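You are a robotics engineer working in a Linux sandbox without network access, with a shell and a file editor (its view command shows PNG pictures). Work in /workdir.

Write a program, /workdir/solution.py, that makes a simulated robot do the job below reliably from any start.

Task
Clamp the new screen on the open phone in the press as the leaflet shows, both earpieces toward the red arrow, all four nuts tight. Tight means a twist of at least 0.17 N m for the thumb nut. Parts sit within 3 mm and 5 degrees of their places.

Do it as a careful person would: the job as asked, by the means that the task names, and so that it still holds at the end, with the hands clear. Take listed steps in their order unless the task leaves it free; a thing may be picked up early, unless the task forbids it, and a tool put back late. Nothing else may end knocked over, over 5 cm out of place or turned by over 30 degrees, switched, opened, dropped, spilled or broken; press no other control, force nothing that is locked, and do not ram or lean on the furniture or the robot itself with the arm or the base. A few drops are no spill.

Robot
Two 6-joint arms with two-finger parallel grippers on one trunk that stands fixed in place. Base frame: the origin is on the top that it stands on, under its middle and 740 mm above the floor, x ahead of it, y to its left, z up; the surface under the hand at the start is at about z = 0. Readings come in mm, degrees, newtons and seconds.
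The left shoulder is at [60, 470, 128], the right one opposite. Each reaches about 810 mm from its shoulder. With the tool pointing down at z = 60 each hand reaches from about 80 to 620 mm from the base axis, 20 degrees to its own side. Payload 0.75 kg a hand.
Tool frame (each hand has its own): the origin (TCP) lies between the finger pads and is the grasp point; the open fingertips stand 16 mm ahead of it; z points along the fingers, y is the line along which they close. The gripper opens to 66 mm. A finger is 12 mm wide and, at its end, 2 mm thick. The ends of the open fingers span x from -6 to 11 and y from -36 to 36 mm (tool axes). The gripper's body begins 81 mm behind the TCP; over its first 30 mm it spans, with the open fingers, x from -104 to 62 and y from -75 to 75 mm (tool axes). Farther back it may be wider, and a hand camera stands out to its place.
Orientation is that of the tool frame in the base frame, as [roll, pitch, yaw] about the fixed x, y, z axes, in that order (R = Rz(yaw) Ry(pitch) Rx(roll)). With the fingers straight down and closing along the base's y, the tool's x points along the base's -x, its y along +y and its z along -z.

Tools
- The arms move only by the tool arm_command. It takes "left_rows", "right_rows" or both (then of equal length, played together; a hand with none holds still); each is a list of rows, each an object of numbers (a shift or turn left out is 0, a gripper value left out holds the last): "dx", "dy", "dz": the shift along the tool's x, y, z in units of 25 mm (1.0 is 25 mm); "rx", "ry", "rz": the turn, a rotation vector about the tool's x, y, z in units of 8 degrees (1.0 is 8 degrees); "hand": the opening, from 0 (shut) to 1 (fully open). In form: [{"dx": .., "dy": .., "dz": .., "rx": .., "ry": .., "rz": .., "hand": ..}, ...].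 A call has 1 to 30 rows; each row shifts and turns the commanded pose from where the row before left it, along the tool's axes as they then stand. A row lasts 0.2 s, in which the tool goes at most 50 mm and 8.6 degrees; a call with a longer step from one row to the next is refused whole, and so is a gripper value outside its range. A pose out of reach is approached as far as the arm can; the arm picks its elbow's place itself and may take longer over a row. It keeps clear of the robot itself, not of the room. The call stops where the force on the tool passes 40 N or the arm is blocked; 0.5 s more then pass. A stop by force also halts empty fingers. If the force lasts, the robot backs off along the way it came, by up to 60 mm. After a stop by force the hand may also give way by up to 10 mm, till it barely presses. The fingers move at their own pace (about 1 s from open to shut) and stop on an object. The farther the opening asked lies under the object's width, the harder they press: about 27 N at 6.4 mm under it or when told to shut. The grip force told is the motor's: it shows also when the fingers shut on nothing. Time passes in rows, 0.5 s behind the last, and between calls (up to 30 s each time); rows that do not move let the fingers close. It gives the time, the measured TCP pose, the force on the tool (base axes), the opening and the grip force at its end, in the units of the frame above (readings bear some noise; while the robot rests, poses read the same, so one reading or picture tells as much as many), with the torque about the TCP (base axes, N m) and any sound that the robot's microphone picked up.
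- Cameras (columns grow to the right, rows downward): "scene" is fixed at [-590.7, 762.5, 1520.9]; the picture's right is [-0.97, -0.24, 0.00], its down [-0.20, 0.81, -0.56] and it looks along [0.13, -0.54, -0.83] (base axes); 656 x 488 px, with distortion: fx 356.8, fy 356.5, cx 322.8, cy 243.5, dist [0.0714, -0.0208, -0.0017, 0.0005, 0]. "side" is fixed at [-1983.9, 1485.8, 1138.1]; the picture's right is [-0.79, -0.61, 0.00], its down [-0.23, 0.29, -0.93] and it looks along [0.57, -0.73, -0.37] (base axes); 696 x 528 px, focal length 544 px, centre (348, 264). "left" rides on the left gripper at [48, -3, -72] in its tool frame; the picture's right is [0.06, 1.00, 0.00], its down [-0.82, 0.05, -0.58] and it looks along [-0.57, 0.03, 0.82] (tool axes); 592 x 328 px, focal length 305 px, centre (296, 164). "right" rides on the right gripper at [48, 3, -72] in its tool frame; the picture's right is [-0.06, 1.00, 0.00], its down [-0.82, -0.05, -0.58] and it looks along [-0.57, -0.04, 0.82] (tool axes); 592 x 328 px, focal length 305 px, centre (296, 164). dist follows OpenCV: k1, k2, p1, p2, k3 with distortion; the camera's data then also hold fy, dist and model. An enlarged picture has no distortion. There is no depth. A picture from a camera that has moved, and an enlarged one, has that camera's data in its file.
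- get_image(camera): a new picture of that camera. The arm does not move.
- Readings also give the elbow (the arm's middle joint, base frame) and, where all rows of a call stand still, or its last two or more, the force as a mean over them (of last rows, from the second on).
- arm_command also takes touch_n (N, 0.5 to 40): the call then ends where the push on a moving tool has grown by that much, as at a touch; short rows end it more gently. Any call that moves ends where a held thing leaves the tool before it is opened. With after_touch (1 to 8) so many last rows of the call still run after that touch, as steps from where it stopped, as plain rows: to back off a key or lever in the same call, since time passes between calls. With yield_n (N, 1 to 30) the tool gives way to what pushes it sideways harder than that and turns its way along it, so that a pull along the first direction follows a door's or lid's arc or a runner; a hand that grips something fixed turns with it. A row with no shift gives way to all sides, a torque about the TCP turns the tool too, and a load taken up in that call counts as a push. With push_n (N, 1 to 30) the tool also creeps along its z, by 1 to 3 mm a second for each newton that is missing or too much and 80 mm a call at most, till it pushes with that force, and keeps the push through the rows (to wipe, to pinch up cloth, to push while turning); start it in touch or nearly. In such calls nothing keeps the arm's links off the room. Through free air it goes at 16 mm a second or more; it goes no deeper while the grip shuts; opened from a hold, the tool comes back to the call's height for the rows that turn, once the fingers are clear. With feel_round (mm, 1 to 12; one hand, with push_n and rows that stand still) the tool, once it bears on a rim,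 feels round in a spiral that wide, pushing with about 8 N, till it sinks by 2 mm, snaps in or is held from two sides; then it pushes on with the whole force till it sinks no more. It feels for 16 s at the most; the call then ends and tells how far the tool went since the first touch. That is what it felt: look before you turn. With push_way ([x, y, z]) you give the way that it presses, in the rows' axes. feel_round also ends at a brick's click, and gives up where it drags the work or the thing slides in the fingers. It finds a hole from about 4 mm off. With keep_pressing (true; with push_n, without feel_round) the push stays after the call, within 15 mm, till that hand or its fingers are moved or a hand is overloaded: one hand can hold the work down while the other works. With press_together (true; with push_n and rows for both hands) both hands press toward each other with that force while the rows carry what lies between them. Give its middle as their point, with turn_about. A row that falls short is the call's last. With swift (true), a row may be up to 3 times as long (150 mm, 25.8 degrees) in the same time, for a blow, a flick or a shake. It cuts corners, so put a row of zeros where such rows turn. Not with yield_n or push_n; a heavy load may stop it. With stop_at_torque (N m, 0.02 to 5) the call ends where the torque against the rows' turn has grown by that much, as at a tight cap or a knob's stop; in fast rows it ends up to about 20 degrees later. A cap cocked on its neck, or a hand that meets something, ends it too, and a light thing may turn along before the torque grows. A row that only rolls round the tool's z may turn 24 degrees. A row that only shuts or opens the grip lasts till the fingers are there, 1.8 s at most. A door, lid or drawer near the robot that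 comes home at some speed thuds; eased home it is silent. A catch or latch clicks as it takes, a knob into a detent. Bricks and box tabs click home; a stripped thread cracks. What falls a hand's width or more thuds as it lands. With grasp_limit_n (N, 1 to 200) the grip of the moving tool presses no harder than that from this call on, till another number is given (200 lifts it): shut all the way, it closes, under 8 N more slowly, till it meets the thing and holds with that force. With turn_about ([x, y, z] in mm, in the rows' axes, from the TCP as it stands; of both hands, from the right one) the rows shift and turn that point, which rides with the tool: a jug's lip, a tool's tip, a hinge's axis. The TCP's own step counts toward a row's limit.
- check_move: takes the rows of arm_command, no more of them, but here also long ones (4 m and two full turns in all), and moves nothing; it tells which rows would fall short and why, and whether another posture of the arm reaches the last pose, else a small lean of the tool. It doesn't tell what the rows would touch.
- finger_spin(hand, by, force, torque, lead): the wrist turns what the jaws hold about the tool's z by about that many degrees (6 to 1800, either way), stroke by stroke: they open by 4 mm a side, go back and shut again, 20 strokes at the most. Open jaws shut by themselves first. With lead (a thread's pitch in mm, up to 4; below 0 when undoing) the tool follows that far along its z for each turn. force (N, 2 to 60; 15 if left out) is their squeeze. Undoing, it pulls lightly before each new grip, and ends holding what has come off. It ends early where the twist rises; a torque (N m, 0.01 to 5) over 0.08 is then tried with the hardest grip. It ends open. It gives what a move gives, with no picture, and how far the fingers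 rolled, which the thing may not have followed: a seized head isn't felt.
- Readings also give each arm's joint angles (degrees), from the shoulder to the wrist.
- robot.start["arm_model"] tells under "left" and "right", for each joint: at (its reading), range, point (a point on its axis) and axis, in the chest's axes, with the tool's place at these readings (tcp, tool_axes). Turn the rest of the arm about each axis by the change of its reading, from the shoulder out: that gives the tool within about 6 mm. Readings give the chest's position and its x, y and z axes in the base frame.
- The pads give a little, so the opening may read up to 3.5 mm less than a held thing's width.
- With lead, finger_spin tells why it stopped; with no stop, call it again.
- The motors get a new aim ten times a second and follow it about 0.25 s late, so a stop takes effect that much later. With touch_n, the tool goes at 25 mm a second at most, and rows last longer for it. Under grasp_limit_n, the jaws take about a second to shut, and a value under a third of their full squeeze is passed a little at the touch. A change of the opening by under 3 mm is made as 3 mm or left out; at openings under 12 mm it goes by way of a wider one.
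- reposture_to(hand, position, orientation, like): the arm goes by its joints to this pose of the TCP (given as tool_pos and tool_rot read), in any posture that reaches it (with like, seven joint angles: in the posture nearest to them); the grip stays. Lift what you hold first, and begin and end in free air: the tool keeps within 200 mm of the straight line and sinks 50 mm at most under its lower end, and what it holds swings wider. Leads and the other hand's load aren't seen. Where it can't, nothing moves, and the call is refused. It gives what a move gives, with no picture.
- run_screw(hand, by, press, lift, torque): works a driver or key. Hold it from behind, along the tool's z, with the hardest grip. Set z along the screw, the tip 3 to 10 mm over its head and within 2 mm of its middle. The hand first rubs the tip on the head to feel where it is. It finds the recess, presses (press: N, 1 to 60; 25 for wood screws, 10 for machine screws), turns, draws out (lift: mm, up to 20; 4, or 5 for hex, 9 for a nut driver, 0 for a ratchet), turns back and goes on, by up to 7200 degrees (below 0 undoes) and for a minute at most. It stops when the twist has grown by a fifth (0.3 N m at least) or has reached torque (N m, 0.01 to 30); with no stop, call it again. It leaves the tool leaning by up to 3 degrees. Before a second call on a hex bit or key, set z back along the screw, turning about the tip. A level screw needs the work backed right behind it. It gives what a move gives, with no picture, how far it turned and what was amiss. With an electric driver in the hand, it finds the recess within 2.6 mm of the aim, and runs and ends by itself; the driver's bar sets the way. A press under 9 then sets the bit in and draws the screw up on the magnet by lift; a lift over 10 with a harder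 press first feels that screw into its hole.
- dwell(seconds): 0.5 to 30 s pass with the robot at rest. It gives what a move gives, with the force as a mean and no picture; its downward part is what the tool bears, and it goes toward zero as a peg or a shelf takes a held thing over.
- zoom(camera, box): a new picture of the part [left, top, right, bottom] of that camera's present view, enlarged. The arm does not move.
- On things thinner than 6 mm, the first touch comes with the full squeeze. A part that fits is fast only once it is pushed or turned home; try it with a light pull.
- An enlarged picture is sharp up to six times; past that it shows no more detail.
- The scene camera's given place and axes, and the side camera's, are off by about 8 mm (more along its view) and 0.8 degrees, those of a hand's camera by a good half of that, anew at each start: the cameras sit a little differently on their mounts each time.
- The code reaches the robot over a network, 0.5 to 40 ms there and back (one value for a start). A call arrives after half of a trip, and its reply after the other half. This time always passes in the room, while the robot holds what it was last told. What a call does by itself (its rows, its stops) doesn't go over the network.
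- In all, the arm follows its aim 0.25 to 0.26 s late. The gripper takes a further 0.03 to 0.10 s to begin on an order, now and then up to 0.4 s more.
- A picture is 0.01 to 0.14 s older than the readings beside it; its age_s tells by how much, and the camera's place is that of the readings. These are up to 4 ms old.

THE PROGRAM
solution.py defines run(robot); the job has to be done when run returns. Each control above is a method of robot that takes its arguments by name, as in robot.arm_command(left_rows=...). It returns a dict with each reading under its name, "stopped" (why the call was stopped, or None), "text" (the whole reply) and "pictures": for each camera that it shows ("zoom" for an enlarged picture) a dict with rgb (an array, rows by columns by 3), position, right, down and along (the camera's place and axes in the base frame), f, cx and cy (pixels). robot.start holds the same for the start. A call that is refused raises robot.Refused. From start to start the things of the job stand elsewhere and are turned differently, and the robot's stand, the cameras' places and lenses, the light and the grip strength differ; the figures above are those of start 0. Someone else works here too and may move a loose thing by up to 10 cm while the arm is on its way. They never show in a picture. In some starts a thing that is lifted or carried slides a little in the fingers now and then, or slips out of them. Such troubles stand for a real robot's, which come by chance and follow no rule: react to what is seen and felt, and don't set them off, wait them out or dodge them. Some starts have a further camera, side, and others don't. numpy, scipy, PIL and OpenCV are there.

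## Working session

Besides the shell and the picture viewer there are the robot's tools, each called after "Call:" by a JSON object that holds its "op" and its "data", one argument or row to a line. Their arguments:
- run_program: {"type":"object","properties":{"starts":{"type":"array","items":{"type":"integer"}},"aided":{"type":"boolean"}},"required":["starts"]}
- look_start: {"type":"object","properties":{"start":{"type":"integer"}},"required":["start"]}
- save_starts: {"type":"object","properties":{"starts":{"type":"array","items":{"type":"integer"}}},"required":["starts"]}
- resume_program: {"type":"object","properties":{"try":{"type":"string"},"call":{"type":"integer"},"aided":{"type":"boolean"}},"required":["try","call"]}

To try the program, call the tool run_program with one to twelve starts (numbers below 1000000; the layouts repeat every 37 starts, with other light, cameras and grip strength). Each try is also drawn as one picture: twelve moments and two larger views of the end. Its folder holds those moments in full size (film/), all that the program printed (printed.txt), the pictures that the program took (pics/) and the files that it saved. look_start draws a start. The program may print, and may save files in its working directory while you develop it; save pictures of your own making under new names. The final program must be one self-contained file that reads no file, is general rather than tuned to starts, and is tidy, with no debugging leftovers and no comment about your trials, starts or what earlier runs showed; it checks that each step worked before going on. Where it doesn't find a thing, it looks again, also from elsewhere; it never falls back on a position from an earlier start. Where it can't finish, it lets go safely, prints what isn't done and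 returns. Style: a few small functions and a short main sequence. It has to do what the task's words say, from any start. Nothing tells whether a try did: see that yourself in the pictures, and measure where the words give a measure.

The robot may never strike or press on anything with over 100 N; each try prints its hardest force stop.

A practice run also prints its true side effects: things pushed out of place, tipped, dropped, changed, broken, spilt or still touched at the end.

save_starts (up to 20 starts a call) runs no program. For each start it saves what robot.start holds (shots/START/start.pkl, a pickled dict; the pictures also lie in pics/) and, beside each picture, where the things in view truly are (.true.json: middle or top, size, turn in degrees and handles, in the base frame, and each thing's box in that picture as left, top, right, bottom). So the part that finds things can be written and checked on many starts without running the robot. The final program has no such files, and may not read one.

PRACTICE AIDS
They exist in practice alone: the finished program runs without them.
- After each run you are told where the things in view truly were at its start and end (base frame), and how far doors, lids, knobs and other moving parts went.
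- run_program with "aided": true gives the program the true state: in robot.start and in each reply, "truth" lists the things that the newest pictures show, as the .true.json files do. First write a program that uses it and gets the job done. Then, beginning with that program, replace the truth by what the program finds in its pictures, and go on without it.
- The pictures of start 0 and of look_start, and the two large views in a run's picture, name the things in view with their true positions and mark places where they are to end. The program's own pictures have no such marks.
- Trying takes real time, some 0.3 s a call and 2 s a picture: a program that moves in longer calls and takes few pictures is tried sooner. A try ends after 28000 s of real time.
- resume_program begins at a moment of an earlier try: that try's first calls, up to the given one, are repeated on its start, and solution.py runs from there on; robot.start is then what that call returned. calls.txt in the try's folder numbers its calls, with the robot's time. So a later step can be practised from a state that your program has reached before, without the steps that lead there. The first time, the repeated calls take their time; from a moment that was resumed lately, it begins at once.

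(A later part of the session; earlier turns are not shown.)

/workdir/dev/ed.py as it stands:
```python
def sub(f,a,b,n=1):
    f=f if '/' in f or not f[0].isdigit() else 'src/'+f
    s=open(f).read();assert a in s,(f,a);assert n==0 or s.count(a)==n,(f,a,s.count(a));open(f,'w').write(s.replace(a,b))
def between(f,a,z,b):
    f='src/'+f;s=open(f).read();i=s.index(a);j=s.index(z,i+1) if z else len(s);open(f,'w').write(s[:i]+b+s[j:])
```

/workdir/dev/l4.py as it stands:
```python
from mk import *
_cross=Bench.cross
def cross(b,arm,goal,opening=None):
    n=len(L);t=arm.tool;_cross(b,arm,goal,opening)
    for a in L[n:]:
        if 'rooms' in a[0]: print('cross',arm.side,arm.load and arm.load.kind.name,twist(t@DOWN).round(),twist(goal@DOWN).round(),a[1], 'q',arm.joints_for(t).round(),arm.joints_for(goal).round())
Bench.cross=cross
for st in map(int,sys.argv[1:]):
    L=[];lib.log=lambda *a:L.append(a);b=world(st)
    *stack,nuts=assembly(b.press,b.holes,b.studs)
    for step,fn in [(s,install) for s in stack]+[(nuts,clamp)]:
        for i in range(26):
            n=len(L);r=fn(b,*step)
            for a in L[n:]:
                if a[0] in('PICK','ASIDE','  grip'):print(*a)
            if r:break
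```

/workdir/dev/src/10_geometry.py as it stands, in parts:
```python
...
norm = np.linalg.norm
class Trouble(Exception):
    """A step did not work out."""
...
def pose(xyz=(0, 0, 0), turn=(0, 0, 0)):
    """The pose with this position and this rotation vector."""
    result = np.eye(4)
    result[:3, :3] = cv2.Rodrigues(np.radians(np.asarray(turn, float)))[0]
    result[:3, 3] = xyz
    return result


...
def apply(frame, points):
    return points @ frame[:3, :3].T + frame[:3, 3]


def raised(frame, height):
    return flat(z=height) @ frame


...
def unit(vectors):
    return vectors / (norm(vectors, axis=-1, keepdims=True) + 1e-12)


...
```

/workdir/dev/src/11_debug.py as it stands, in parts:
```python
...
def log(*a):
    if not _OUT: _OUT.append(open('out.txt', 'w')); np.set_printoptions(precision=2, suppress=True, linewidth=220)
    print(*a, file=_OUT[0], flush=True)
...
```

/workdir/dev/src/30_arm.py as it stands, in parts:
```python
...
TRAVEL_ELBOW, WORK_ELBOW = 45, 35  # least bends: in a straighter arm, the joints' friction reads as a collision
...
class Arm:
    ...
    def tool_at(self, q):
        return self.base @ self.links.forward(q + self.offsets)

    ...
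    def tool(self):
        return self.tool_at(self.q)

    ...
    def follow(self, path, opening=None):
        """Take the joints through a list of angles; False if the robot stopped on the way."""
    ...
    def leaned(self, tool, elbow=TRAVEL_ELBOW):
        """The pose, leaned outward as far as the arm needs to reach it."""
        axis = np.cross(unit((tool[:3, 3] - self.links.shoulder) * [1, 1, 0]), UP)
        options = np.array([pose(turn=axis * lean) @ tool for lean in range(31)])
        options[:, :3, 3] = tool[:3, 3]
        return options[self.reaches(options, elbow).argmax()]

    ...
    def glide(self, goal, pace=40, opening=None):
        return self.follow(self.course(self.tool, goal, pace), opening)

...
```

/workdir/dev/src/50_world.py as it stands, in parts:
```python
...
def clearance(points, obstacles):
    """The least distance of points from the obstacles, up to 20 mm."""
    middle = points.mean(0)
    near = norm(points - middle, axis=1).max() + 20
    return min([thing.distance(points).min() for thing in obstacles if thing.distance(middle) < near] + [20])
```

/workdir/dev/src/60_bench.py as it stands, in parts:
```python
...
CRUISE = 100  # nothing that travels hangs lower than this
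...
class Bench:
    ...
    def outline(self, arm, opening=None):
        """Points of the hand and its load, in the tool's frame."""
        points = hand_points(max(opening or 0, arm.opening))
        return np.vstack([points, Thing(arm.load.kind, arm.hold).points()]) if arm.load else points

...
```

```bash
cd /workdir/dev; export OMP_NUM_THREADS=1; python3 - <<'EOF'
from ed import *
between('src/60_bench.py','    def cross(self','    def vantages','''    def cross(self, arm, goal, opening=None):
        """Take the hand to a pose, on a detour where the direct way passes the trunk or the leaflet too closely."""
        points, tall = self.outline(arm, opening), self.tall()
        start, end = (arm.leaned(raised(tool, max(CRUISE - apply(tool, points)[:, 2].min(), 0))) for tool in (arm.tool, goal))
        if start[2, 3] > arm.tool[2, 3] + 3:
            arm.glide(start, 20)
        hubs = [pose(arm.links.shoulder * [1, .55, 0] + [190, 0, max(tool[2, 3], 160)] - tool[:3, 3]) @ tool for tool in (start, end)]
        out, back = (arm.leaned(pose(unit(tool[:3, 3] * [1, 1, 0]) * max(210 - norm(tool[:2, 3]), 0)) @ tool) for tool in (start, end))
        best = -np.inf, None
        for detour in ([], hubs[:1], hubs[1:], hubs, [out, *hubs, back]):
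            course = sum(map(arm.course, [start, *detour], [*detour, end]), [])
            room = min(clearance(apply(arm.tool_at(q), points), tall) for q in course)
            if room > best[0] + 3:
                best = room, course
            if best[0] > 15:
                break
        if detour: log('   rooms', np.array([best[0]]), len(detour))
        arrived = arm.follow(best[1], opening) and arm.glide(goal, 15)
        if not (arrived or arm.q[2] < TRAVEL_ELBOW + 10 and norm(arm.tool[:3, 3] - goal[:3, 3]) < 70 and arm.glide(goal, 10)):
            raise Trouble('the %s arm was stopped on its way' % arm.side)

''')
EOF
python3 l4.py 22 | grep cross; (python3 mk.py 22 20 21 23 24 25 0 1 2 3 4 5 6 7 8 9 > /tmp/o1.txt 2>&1 &  python3 mk.py 26 27 28 29 30 31 10 11 12 13 14 15 16 17 18 19 > /tmp/o2.txt 2>&1; wait); cat /tmp/o1.txt /tmp/o2.txt
```

```text
cross right None [ 320. -470.  230.    0.   -0.    0.] [ -23. -149.  122.    0.   -0.  138.] [ -4.13  -3.84 -10.64 -10.64] q [  1. -19. 109.  -1.  91.  -2.] [105.  -1. 112.  -1.  70. -36.]
cross right thumb nut [ -50. -132.   44.   -0.   -0.  135.] [279.  28.  35.   0.  -0.  90.] [-21.57 -18.07 -18.59 -18.07] q [108.  10. 115.  -1.  56. -29.] [ 67.  44.  59.  -1.  78. -26.]
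cross right None [279.  28.  70.   0.  -0.  90.] [ -35. -141.  115.   14.   11. -104.] [-22.47  17.    17.    17.  ] q [ 67.  43.  55.  -1.  83. -26.] [ 112.   -6.  121.  -11.   54. -141.]
cross right pressure plate [ -32. -146.   33.   -0.    0. -113.] [172.  46. 101.   0.  -0.  90.] [-23.88  -2.6   12.05  -2.6 ] q [ 106.    8.  120.   -0.   53. -144.] [ 78.  38.  58.  -1.  85. -14.]
cross right None [139.   7. 138.  -0.  -0. -87.] [139.   7. 108.   0.  -0.  78.] [11.25 17.   17.   17.  ] q [ 81.  26.  71.  -1.  84. 165.] [81. 27. 75. -1. 79. -0.]
cross right None [139.   7. 135.   0.   0.  30.] [  52. -161.  114.    0.   -0.   60.] [-8.29 17.   17.   17.  ] q [81. 26. 71. -1. 84. 48.] [ 92.  -5. 118.  -1.  68.  30.]
cross right thumb nut [  63. -132.   36.    0.   -0.   45.] [139.  83. 104.   2.  -2.  75.] [-16.78  17.    17.    17.  ] q [ 90.   8. 120.  -1.  53.  42.] [82. 44. 46. -1. 89.  5.]
cross right None [279.  28.  70.  -0.   0.  90.] [ 320. -470.  230.    0.   -0.    0.] [ 0.63 17.   17.   17.  ] q [ 67.  43.  55.  -1.  83. -26.] [  1. -19. 109.  -1.  91.  -2.]
cross left None [139.   7. 135.  -0.  -0. -20.] [139.  83. 103.  -0.  -0. -90.] [14.43 17.   17.   17.  ] q [-79.  22.  76.  -3.  83. -64.] [-77.  10. 101.  -3.  70.   8.]
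cross left None [139.   7. 135.  -0.  -0. -20.] [139.  83. 103.  -0.  -0. -89.] [14.53 17.   17.   17.  ] q [-79.  22.  76.  -3.  83. -64.] [-77.  10. 101.  -3.  70.   8.]
cross left None [139.   7. 135.  -0.  -0. -21.] [139.  83. 103.  -0.  -0. -89.] [14.13 17.   17.   17.  ] q [-79.  22.  76.  -3.  83. -63.] [-77.  10. 101.  -3.  70.   8.]
cross left None [139.   7. 135.  -0.  -0. -22.] [139.  83. 103.  -0.  -0. -90.] [13.34 17.   17.   17.  ] q [-79.  22.  76.  -3.  83. -62.] [-77.  10. 101.  -3.  70.   8.]
cross left None [139.   7. 135.   0.  -0. -24.] [139.  83. 103.  -0.  -0. -91.] [12.41 17.   17.   17.  ] q [-79.  22.  76.  -3.  83. -60.] [-77.  10. 101.  -3.  70.  10.]
== 22 [] 11s ASIDE  pin:r  pin:l ASIDE  pin:r  pin:l  pin:r  pin:r bed:l hone:l reen:l pad:l ASIDE  nut:r room-3 room-18 late:r  bar:r ASIDE  bar:r  bar:r  nut:l  nut:r  nut:r ASIDE  nut:r  nut:l
== 20 [] 12s  pin:r  pin:r  pin:r  pin:r bed:l hone:l reen:l pad:l late:r  bar:r  bar:r  nut:r  nut:r  nut:r ASIDE  nut:r(p16)  nut:l
== 21 [] 11s  pin:r  pin:r  pin:r  pin:r bed:l hone:l reen:l pad:l ASIDE  nut:r(p8) late:r  bar:r(p8)  bar:r  nut:r  nut:l  nut:r  nut:r
== 23 [] 21s  pin:r(p8)  pin:r(p8)  pin:r  pin:r bed:l(p25) hone:l(p25) reen:l(p25) pad:l(p25) late:r  bar:r  bar:r  nut:r  nut:r  nut:r ASIDE  nut:l(p32)  nut:r
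== 24 [] 15s ASIDE  pin:r  pin:l ASIDE  pin:r  pin:l  pin:r  pin:r bed:l hone:l reen:l pad:l ASIDE  nut:r late:r  bar:r ASIDE  bar:r  bar:l  nut:r  nut:r ASIDE  nut:r  nut:l ASIDE  nut:r(p9)  nut:l
== 25 [] 10s  pin:r  pin:r  pin:r  pin:r bed:l hone:l reen:l pad:l late:r  bar:r  bar:r  nut:l  nut:r  nut:r  nut:r
== 0 [] 9s  pin:r  pin:r  pin:r  pin:r bed:l hone:l reen:l pad:l late:r  bar:r  bar:r  nut:r  nut:r  nut:r ASIDE  nut:r(p9)  nut:r
== 1 [2] 17s ASIDE  pin:r(p8)  pin:l(p10) ASIDE  pin:r  pin:l(p8)  pin:r  pin:r bed:l hone:l reen:l pad:l late:r(p16)  bar:r ASIDE  nut:r ASIDE  bar:r  bar:l  nut:l  nut:r ASIDE  nut:l(p8)  nut:l ASIDE  nut:r  nut:l
== 2 [1] 16s  pin:r(p8)  pin:r(p8)  pin:r  pin:r bed:l(p16) hone:l(p25) reen:l(p25) pad:l(p25) ASIDE  nut:r late:r  bar:r  bar:r  nut:r  nut:r  nut:r  nut:r
== 3 [3] 22s ASIDE  pin:r(p8)  pin:l(p13) ASIDE  pin:r  pin:l(p13)  pin:r  pin:r bed:l hone:l reen:l pad:l ASIDE  nut:l late:l  bar:r(p8) ASIDE  bar:r  bar:l  nut:l  nut:r ASIDE  nut:r  nut:l ASIDE  nut:r  nut:l
== 4 [] 15s ASIDE  pin:r  pin:l ASIDE  pin:r  pin:l  pin:r  pin:r bed:l hone:l reen:l pad:l late:r  bar:r ASIDE  bar:r  bar:l  nut:l  nut:r ASIDE  nut:r  nut:l ASIDE  nut:r  nut:l
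== 5 [] 33s  pin:r  pin:r  pin:r  pin:r bed:l hone:l reen:l pad:l late:r  bar:r  bar:r  nut:r  nut:r  nut:r ASIDE  nut:l(p34) 20s  nut:r
== 6 [] 13s  pin:r  pin:r  pin:r  pin:r bed:l hone:l reen:l pad:l late:r  bar:r(p8)  bar:r(p8)  nut:r  nut:r  nut:r  nut:r
== 7 [4] 23s ASIDE  pin:r  pin:l(p8) ASIDE  pin:r  pin:l(p8)  pin:r  pin:r bed:l hone:l reen:l pad:l late:l  bar:r ASIDE  bar:r  bar:l  nut:r ASIDE  nut:l(p12)  nut:l ASIDE  nut:r  nut:l ASIDE  nut:r  nut:l
== 8 [2] 20s  pin:r(p8)  pin:r(p8)  pin:r  pin:r bed:l(p16) hone:l(p25) reen:l(p25) pad:l(p25) late:r  bar:r  bar:r  nut:r  nut:r  nut:r ASIDE  nut:r(p16)  nut:r
== 9 [] 12s  pin:r  pin:r  pin:r  pin:r bed:l hone:l reen:l pad:l late:r(p8)  bar:r(p13) ASIDE  nut:r  bar:r  nut:r  nut:r  nut:r  nut:r
== 26 [] 18s  pin:r(p8)  pin:r(p8)  pin:r  pin:r bed:l(p24) hone:l(p25) reen:l(p25) pad:l(p25) late:r  bar:r  bar:r room-1  nut:r  nut:r  nut:r  nut:r
== 27 [] 9s  pin:r(p8)  pin:r(p8)  pin:r  pin:r bed:l hone:l reen:l pad:l late:r  bar:r  bar:r  nut:r  nut:l  nut:l  nut:r
== 28 [] 9s  pin:r  pin:r  pin:r  pin:r bed:l hone:l reen:l pad:l late:r  bar:r  bar:r  nut:r  nut:l  nut:r  nut:r
== 29 [3] 13s ASIDE  pin:r(p8)  pin:l(p13) ASIDE  pin:r  pin:l(p13)  pin:r  pin:r bed:l hone:l reen:l pad:l late:r(p16)  bar:l  bar:r  nut:r ASIDE  nut:r  nut:l ASIDE  nut:r  nut:l ASIDE  nut:r  nut:l
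== 30 [] 9s  pin:r  pin:r  pin:r  pin:r bed:l hone:l reen:l pad:l late:r  bar:r  bar:r  nut:r  nut:r  nut:r  nut:r
== 31 [] 17s  pin:r(p8)  pin:r(p8)  pin:r  pin:r bed:l(p16) hone:l(p25) reen:l(p25) pad:l(p25) late:r  bar:r  bar:r  nut:r  nut:r  nut:r ASIDE  nut:r(p8)  nut:r
== 10 [] 9s  pin:r  pin:r  pin:r  pin:r bed:l hone:l(p13) reen:l pad:l(p13) ASIDE  nut:r late:r  bar:r  bar:r  nut:r  nut:r  nut:r  nut:r
push clamp bar [ 223. -425.    5.] [ 163. -382.   18.  -17.   29.   58.] [55. -0.  0.]
== 11 [] 62s  pin:r  pin:r  pin:r  pin:r bed:l hone:l reen:l pad:l late:r  bar:r ASIDE  nut:r 23s 26s  bar:r  nut:r  nut:r  nut:r ASIDE  nut:r(p12)  nut:r
== 12 [] 14s  pin:r  pin:r  pin:r  pin:r bed:l hone:l reen:l pad:l late:r  bar:r  bar:r  nut:r  nut:r  nut:r ASIDE  nut:r(p8)  nut:l
== 13 [] 19s  pin:r(p8)  pin:r(p8)  pin:r  pin:r bed:l(p24) hone:l(p25) reen:l(p25) pad:l(p25) ASIDE  nut:r late:r  bar:r  bar:r  nut:r  nut:r  nut:r  nut:r
== 14 [] 14s  pin:r  pin:r  pin:r  pin:r bed:l hone:l reen:l pad:l ASIDE  nut:r late:r  bar:l ASIDE  nut:r(p16)  bar:r  nut:r  nut:r  nut:l  nut:r
== 15 [] 13s  pin:r  pin:r  pin:r  pin:r bed:l hone:l reen:l pad:l late:r  bar:r  bar:r  nut:l  nut:r  nut:r ASIDE  nut:r(p16) ASIDE  nut:r(p16)  nut:r
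== 16 [] 21s  pin:r  pin:r  pin:r  pin:r bed:l hone:l reen:l pad:l late:r  bar:l  bar:r  nut:r  nut:r  nut:r ASIDE  nut:r(p8)  nut:l
== 17 [] 9s ASIDE  pin:r  pin:l ASIDE  pin:r  pin:l  pin:r  pin:r bed:l hone:l reen:l pad:l late:r  bar:l  bar:r  nut:r  nut:r  nut:r ASIDE  nut:r  nut:l
== 18 [] 16s ASIDE  pin:r  pin:l ASIDE  pin:r  pin:l  pin:r  pin:r bed:l hone:l reen:l pad:l late:r  bar:r ASIDE  bar:r  bar:r(p8)  nut:r  nut:r  nut:r ASIDE  nut:r  nut:l
== 19 [] 21s  pin:r(p8)  pin:r(p8)  pin:r  pin:r bed:l(p16) hone:l(p25) reen:l(p25) pad:l(p25) late:r  bar:r  bar:r  nut:r  nut:r  nut:r ASIDE  nut:r(p9)  nut:rTraceback (most recent call last):
  File "<stdin>", line 2, in <module>
  File "/workdir/dev/ed.py", line 5, in between
    f='src/'+f;s=open(f).read();i=s.index(a);j=s.index(z,i+1) if z else len(s);open(f,'w').write(s[:i]+b+s[j:])
                 ~~~~^^^
FileNotFoundError: [Errno 2] No such file or directory: 'src/src/60_bench.py'
```

```bash
cd /workdir/dev; cat ed.py; export OMP_NUM_THREADS=1; python3 - <<'EOF'
from ed import *
between('60_bench.py','    def cross(self','    def vantages','''    def cross(self, arm, goal, opening=None):
        """Take the hand to a pose, on a detour where the direct way passes the trunk or the leaflet too closely."""
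        points, tall = self.outline(arm, opening), self.tall()
        start, end = (arm.leaned(raised(tool, max(CRUISE - apply(tool, points)[:, 2].min(), 0))) for tool in (arm.tool, goal))
        if start[2, 3] > arm.tool[2, 3] + 3:
            arm.glide(start, 20)
        hubs = [pose(arm.links.shoulder * [1, .55, 0] + [190, 0, max(tool[2, 3], 160)] - tool[:3, 3]) @ tool for tool in (start, end)]
        out, back = (arm.leaned(pose(unit(tool[:3, 3] * [1, 1, 0]) * max(210 - norm(tool[:2, 3]), 0)) @ tool) for tool in (start, end))
        best = -np.inf, None
        for detour in ([], hubs[:1], hubs[1:], hubs, [out, *hubs, back]):
            course = sum(map(arm.course, [start, *detour], [*detour, end]), [])
            room = min(clearance(apply(arm.tool_at(q), points), tall) for q in course)
            if room > best[0] + 3:
                best = room, course
            if best[0] > 15:
                break
        if detour: log('   rooms', np.array([best[0]]), len(detour))
        arrived = arm.follow(best[1], opening) and arm.glide(goal, 15)
        if not (arrived or arm.q[2] < TRAVEL_ELBOW + 10 and norm(arm.tool[:3, 3] - goal[:3, 3]) < 70 and arm.glide(goal, 10)):
            raise Trouble('the %s arm was stopped on its way' % arm.side)

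''')
EOF
python3 l4.py 22 26| grep cross
```

```text
def sub(f,a,b,n=1):
    f=f if '/' in f or not f[0].isdigit() else 'src/'+f
    s=open(f).read();assert a in s,(f,a);assert n==0 or s.count(a)==n,(f,a,s.count(a));open(f,'w').write(s.replace(a,b))
def between(f,a,z,b):
    f='src/'+f;s=open(f).read();i=s.index(a);j=s.index(z,i+1) if z else len(s);open(f,'w').write(s[:i]+b+s[j:])
cross right None [ 320. -470.  230.    0.   -0.    0.] [ -23. -149.  122.    0.   -0.  138.] [20] q [  1. -19. 109.  -1.  91.  -2.] [105.  -1. 112.  -1.  70. -36.]
cross right thumb nut [ -50. -132.   44.   -0.   -0.  135.] [279.  28.  35.   0.  -0.  90.] [19.22] q [108.  10. 115.  -1.  56. -29.] [ 67.  44.  59.  -1.  78. -26.]
cross right None [279.  28.  70.   0.  -0.  90.] [ -35. -141.  115.   14.   11. -104.] [20] q [ 67.  43.  55.  -1.  83. -26.] [ 112.   -6.  121.  -11.   54. -141.]
cross right pressure plate [ -32. -146.   33.   -0.    0. -113.] [172.  46. 101.   0.  -0.  90.] [15.05] q [ 106.    8.  120.   -0.   53. -144.] [ 78.  38.  58.  -1.  85. -14.]
cross right None [139.   7. 138.  -0.  -0. -87.] [139.   7. 108.   0.  -0.  78.] [20] q [ 81.  26.  71.  -1.  84. 165.] [81. 27. 75. -1. 79. -0.]
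cross right None [139.   7. 135.   0.   0.  30.] [  52. -161.  114.    0.   -0.   60.] [20] q [81. 26. 71. -1. 84. 48.] [ 92.  -5. 118.  -1.  68.  30.]
cross right thumb nut [  63. -132.   36.    0.   -0.   45.] [139.  83. 104.   2.  -2.  75.] [20] q [ 90.   8. 120.  -1.  53.  42.] [82. 44. 46. -1. 89.  5.]
cross right None [279.  28.  70.  -0.   0.  90.] [ 320. -470.  230.    0.   -0.    0.] [20] q [ 67.  43.  55.  -1.  83. -26.] [  1. -19. 109.  -1.  91.  -2.]
cross left None [139.   7. 135.  -0.  -0. -20.] [139.  83. 103.  -0.  -0. -90.] [20] q [-79.  22.  76.  -3.  83. -64.] [-77.  10. 101.  -3.  70.   8.]
cross left None [139.   7. 135.  -0.  -0. -20.] [139.  83. 103.  -0.  -0. -89.] [20] q [-79.  22.  76.  -3.  83. -64.] [-77.  10. 101.  -3.  70.   8.]
cross left None [139.   7. 135.  -0.  -0. -21.] [139.  83. 103.  -0.  -0. -89.] [20] q [-79.  22.  76.  -3.  83. -63.] [-77.  10. 101.  -3.  70.   8.]
cross left None [139.   7. 135.  -0.  -0. -22.] [139.  83. 103.  -0.  -0. -90.] [20] q [-79.  22.  76.  -3.  83. -62.] [-77.  10. 101.  -3.  70.   8.]
cross left None [139.   7. 135.   0.  -0. -24.] [139.  83. 103.  -0.  -0. -91.] [20] q [-79.  22.  76.  -3.  83. -60.] [-77.  10. 101.  -3.  70.  10.]
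cross right None [373. -95. 121.  -0.   0.  -0.] [ 556. -340.  114.   -0.   -0.  -17.] [20] q [52. 28. 71. -3. 82. 54.] [16. 34. 63. -3. 84. 36.]
cross right clamp bar [ 590. -351.   33.    0.   -0.  -13.] [373. -18. 101.  -0.  -0.  -0.] [0.46] q [14. 44. 59. -3. 77. 30.] [57. 44. 47. -3. 90. 59.]
```

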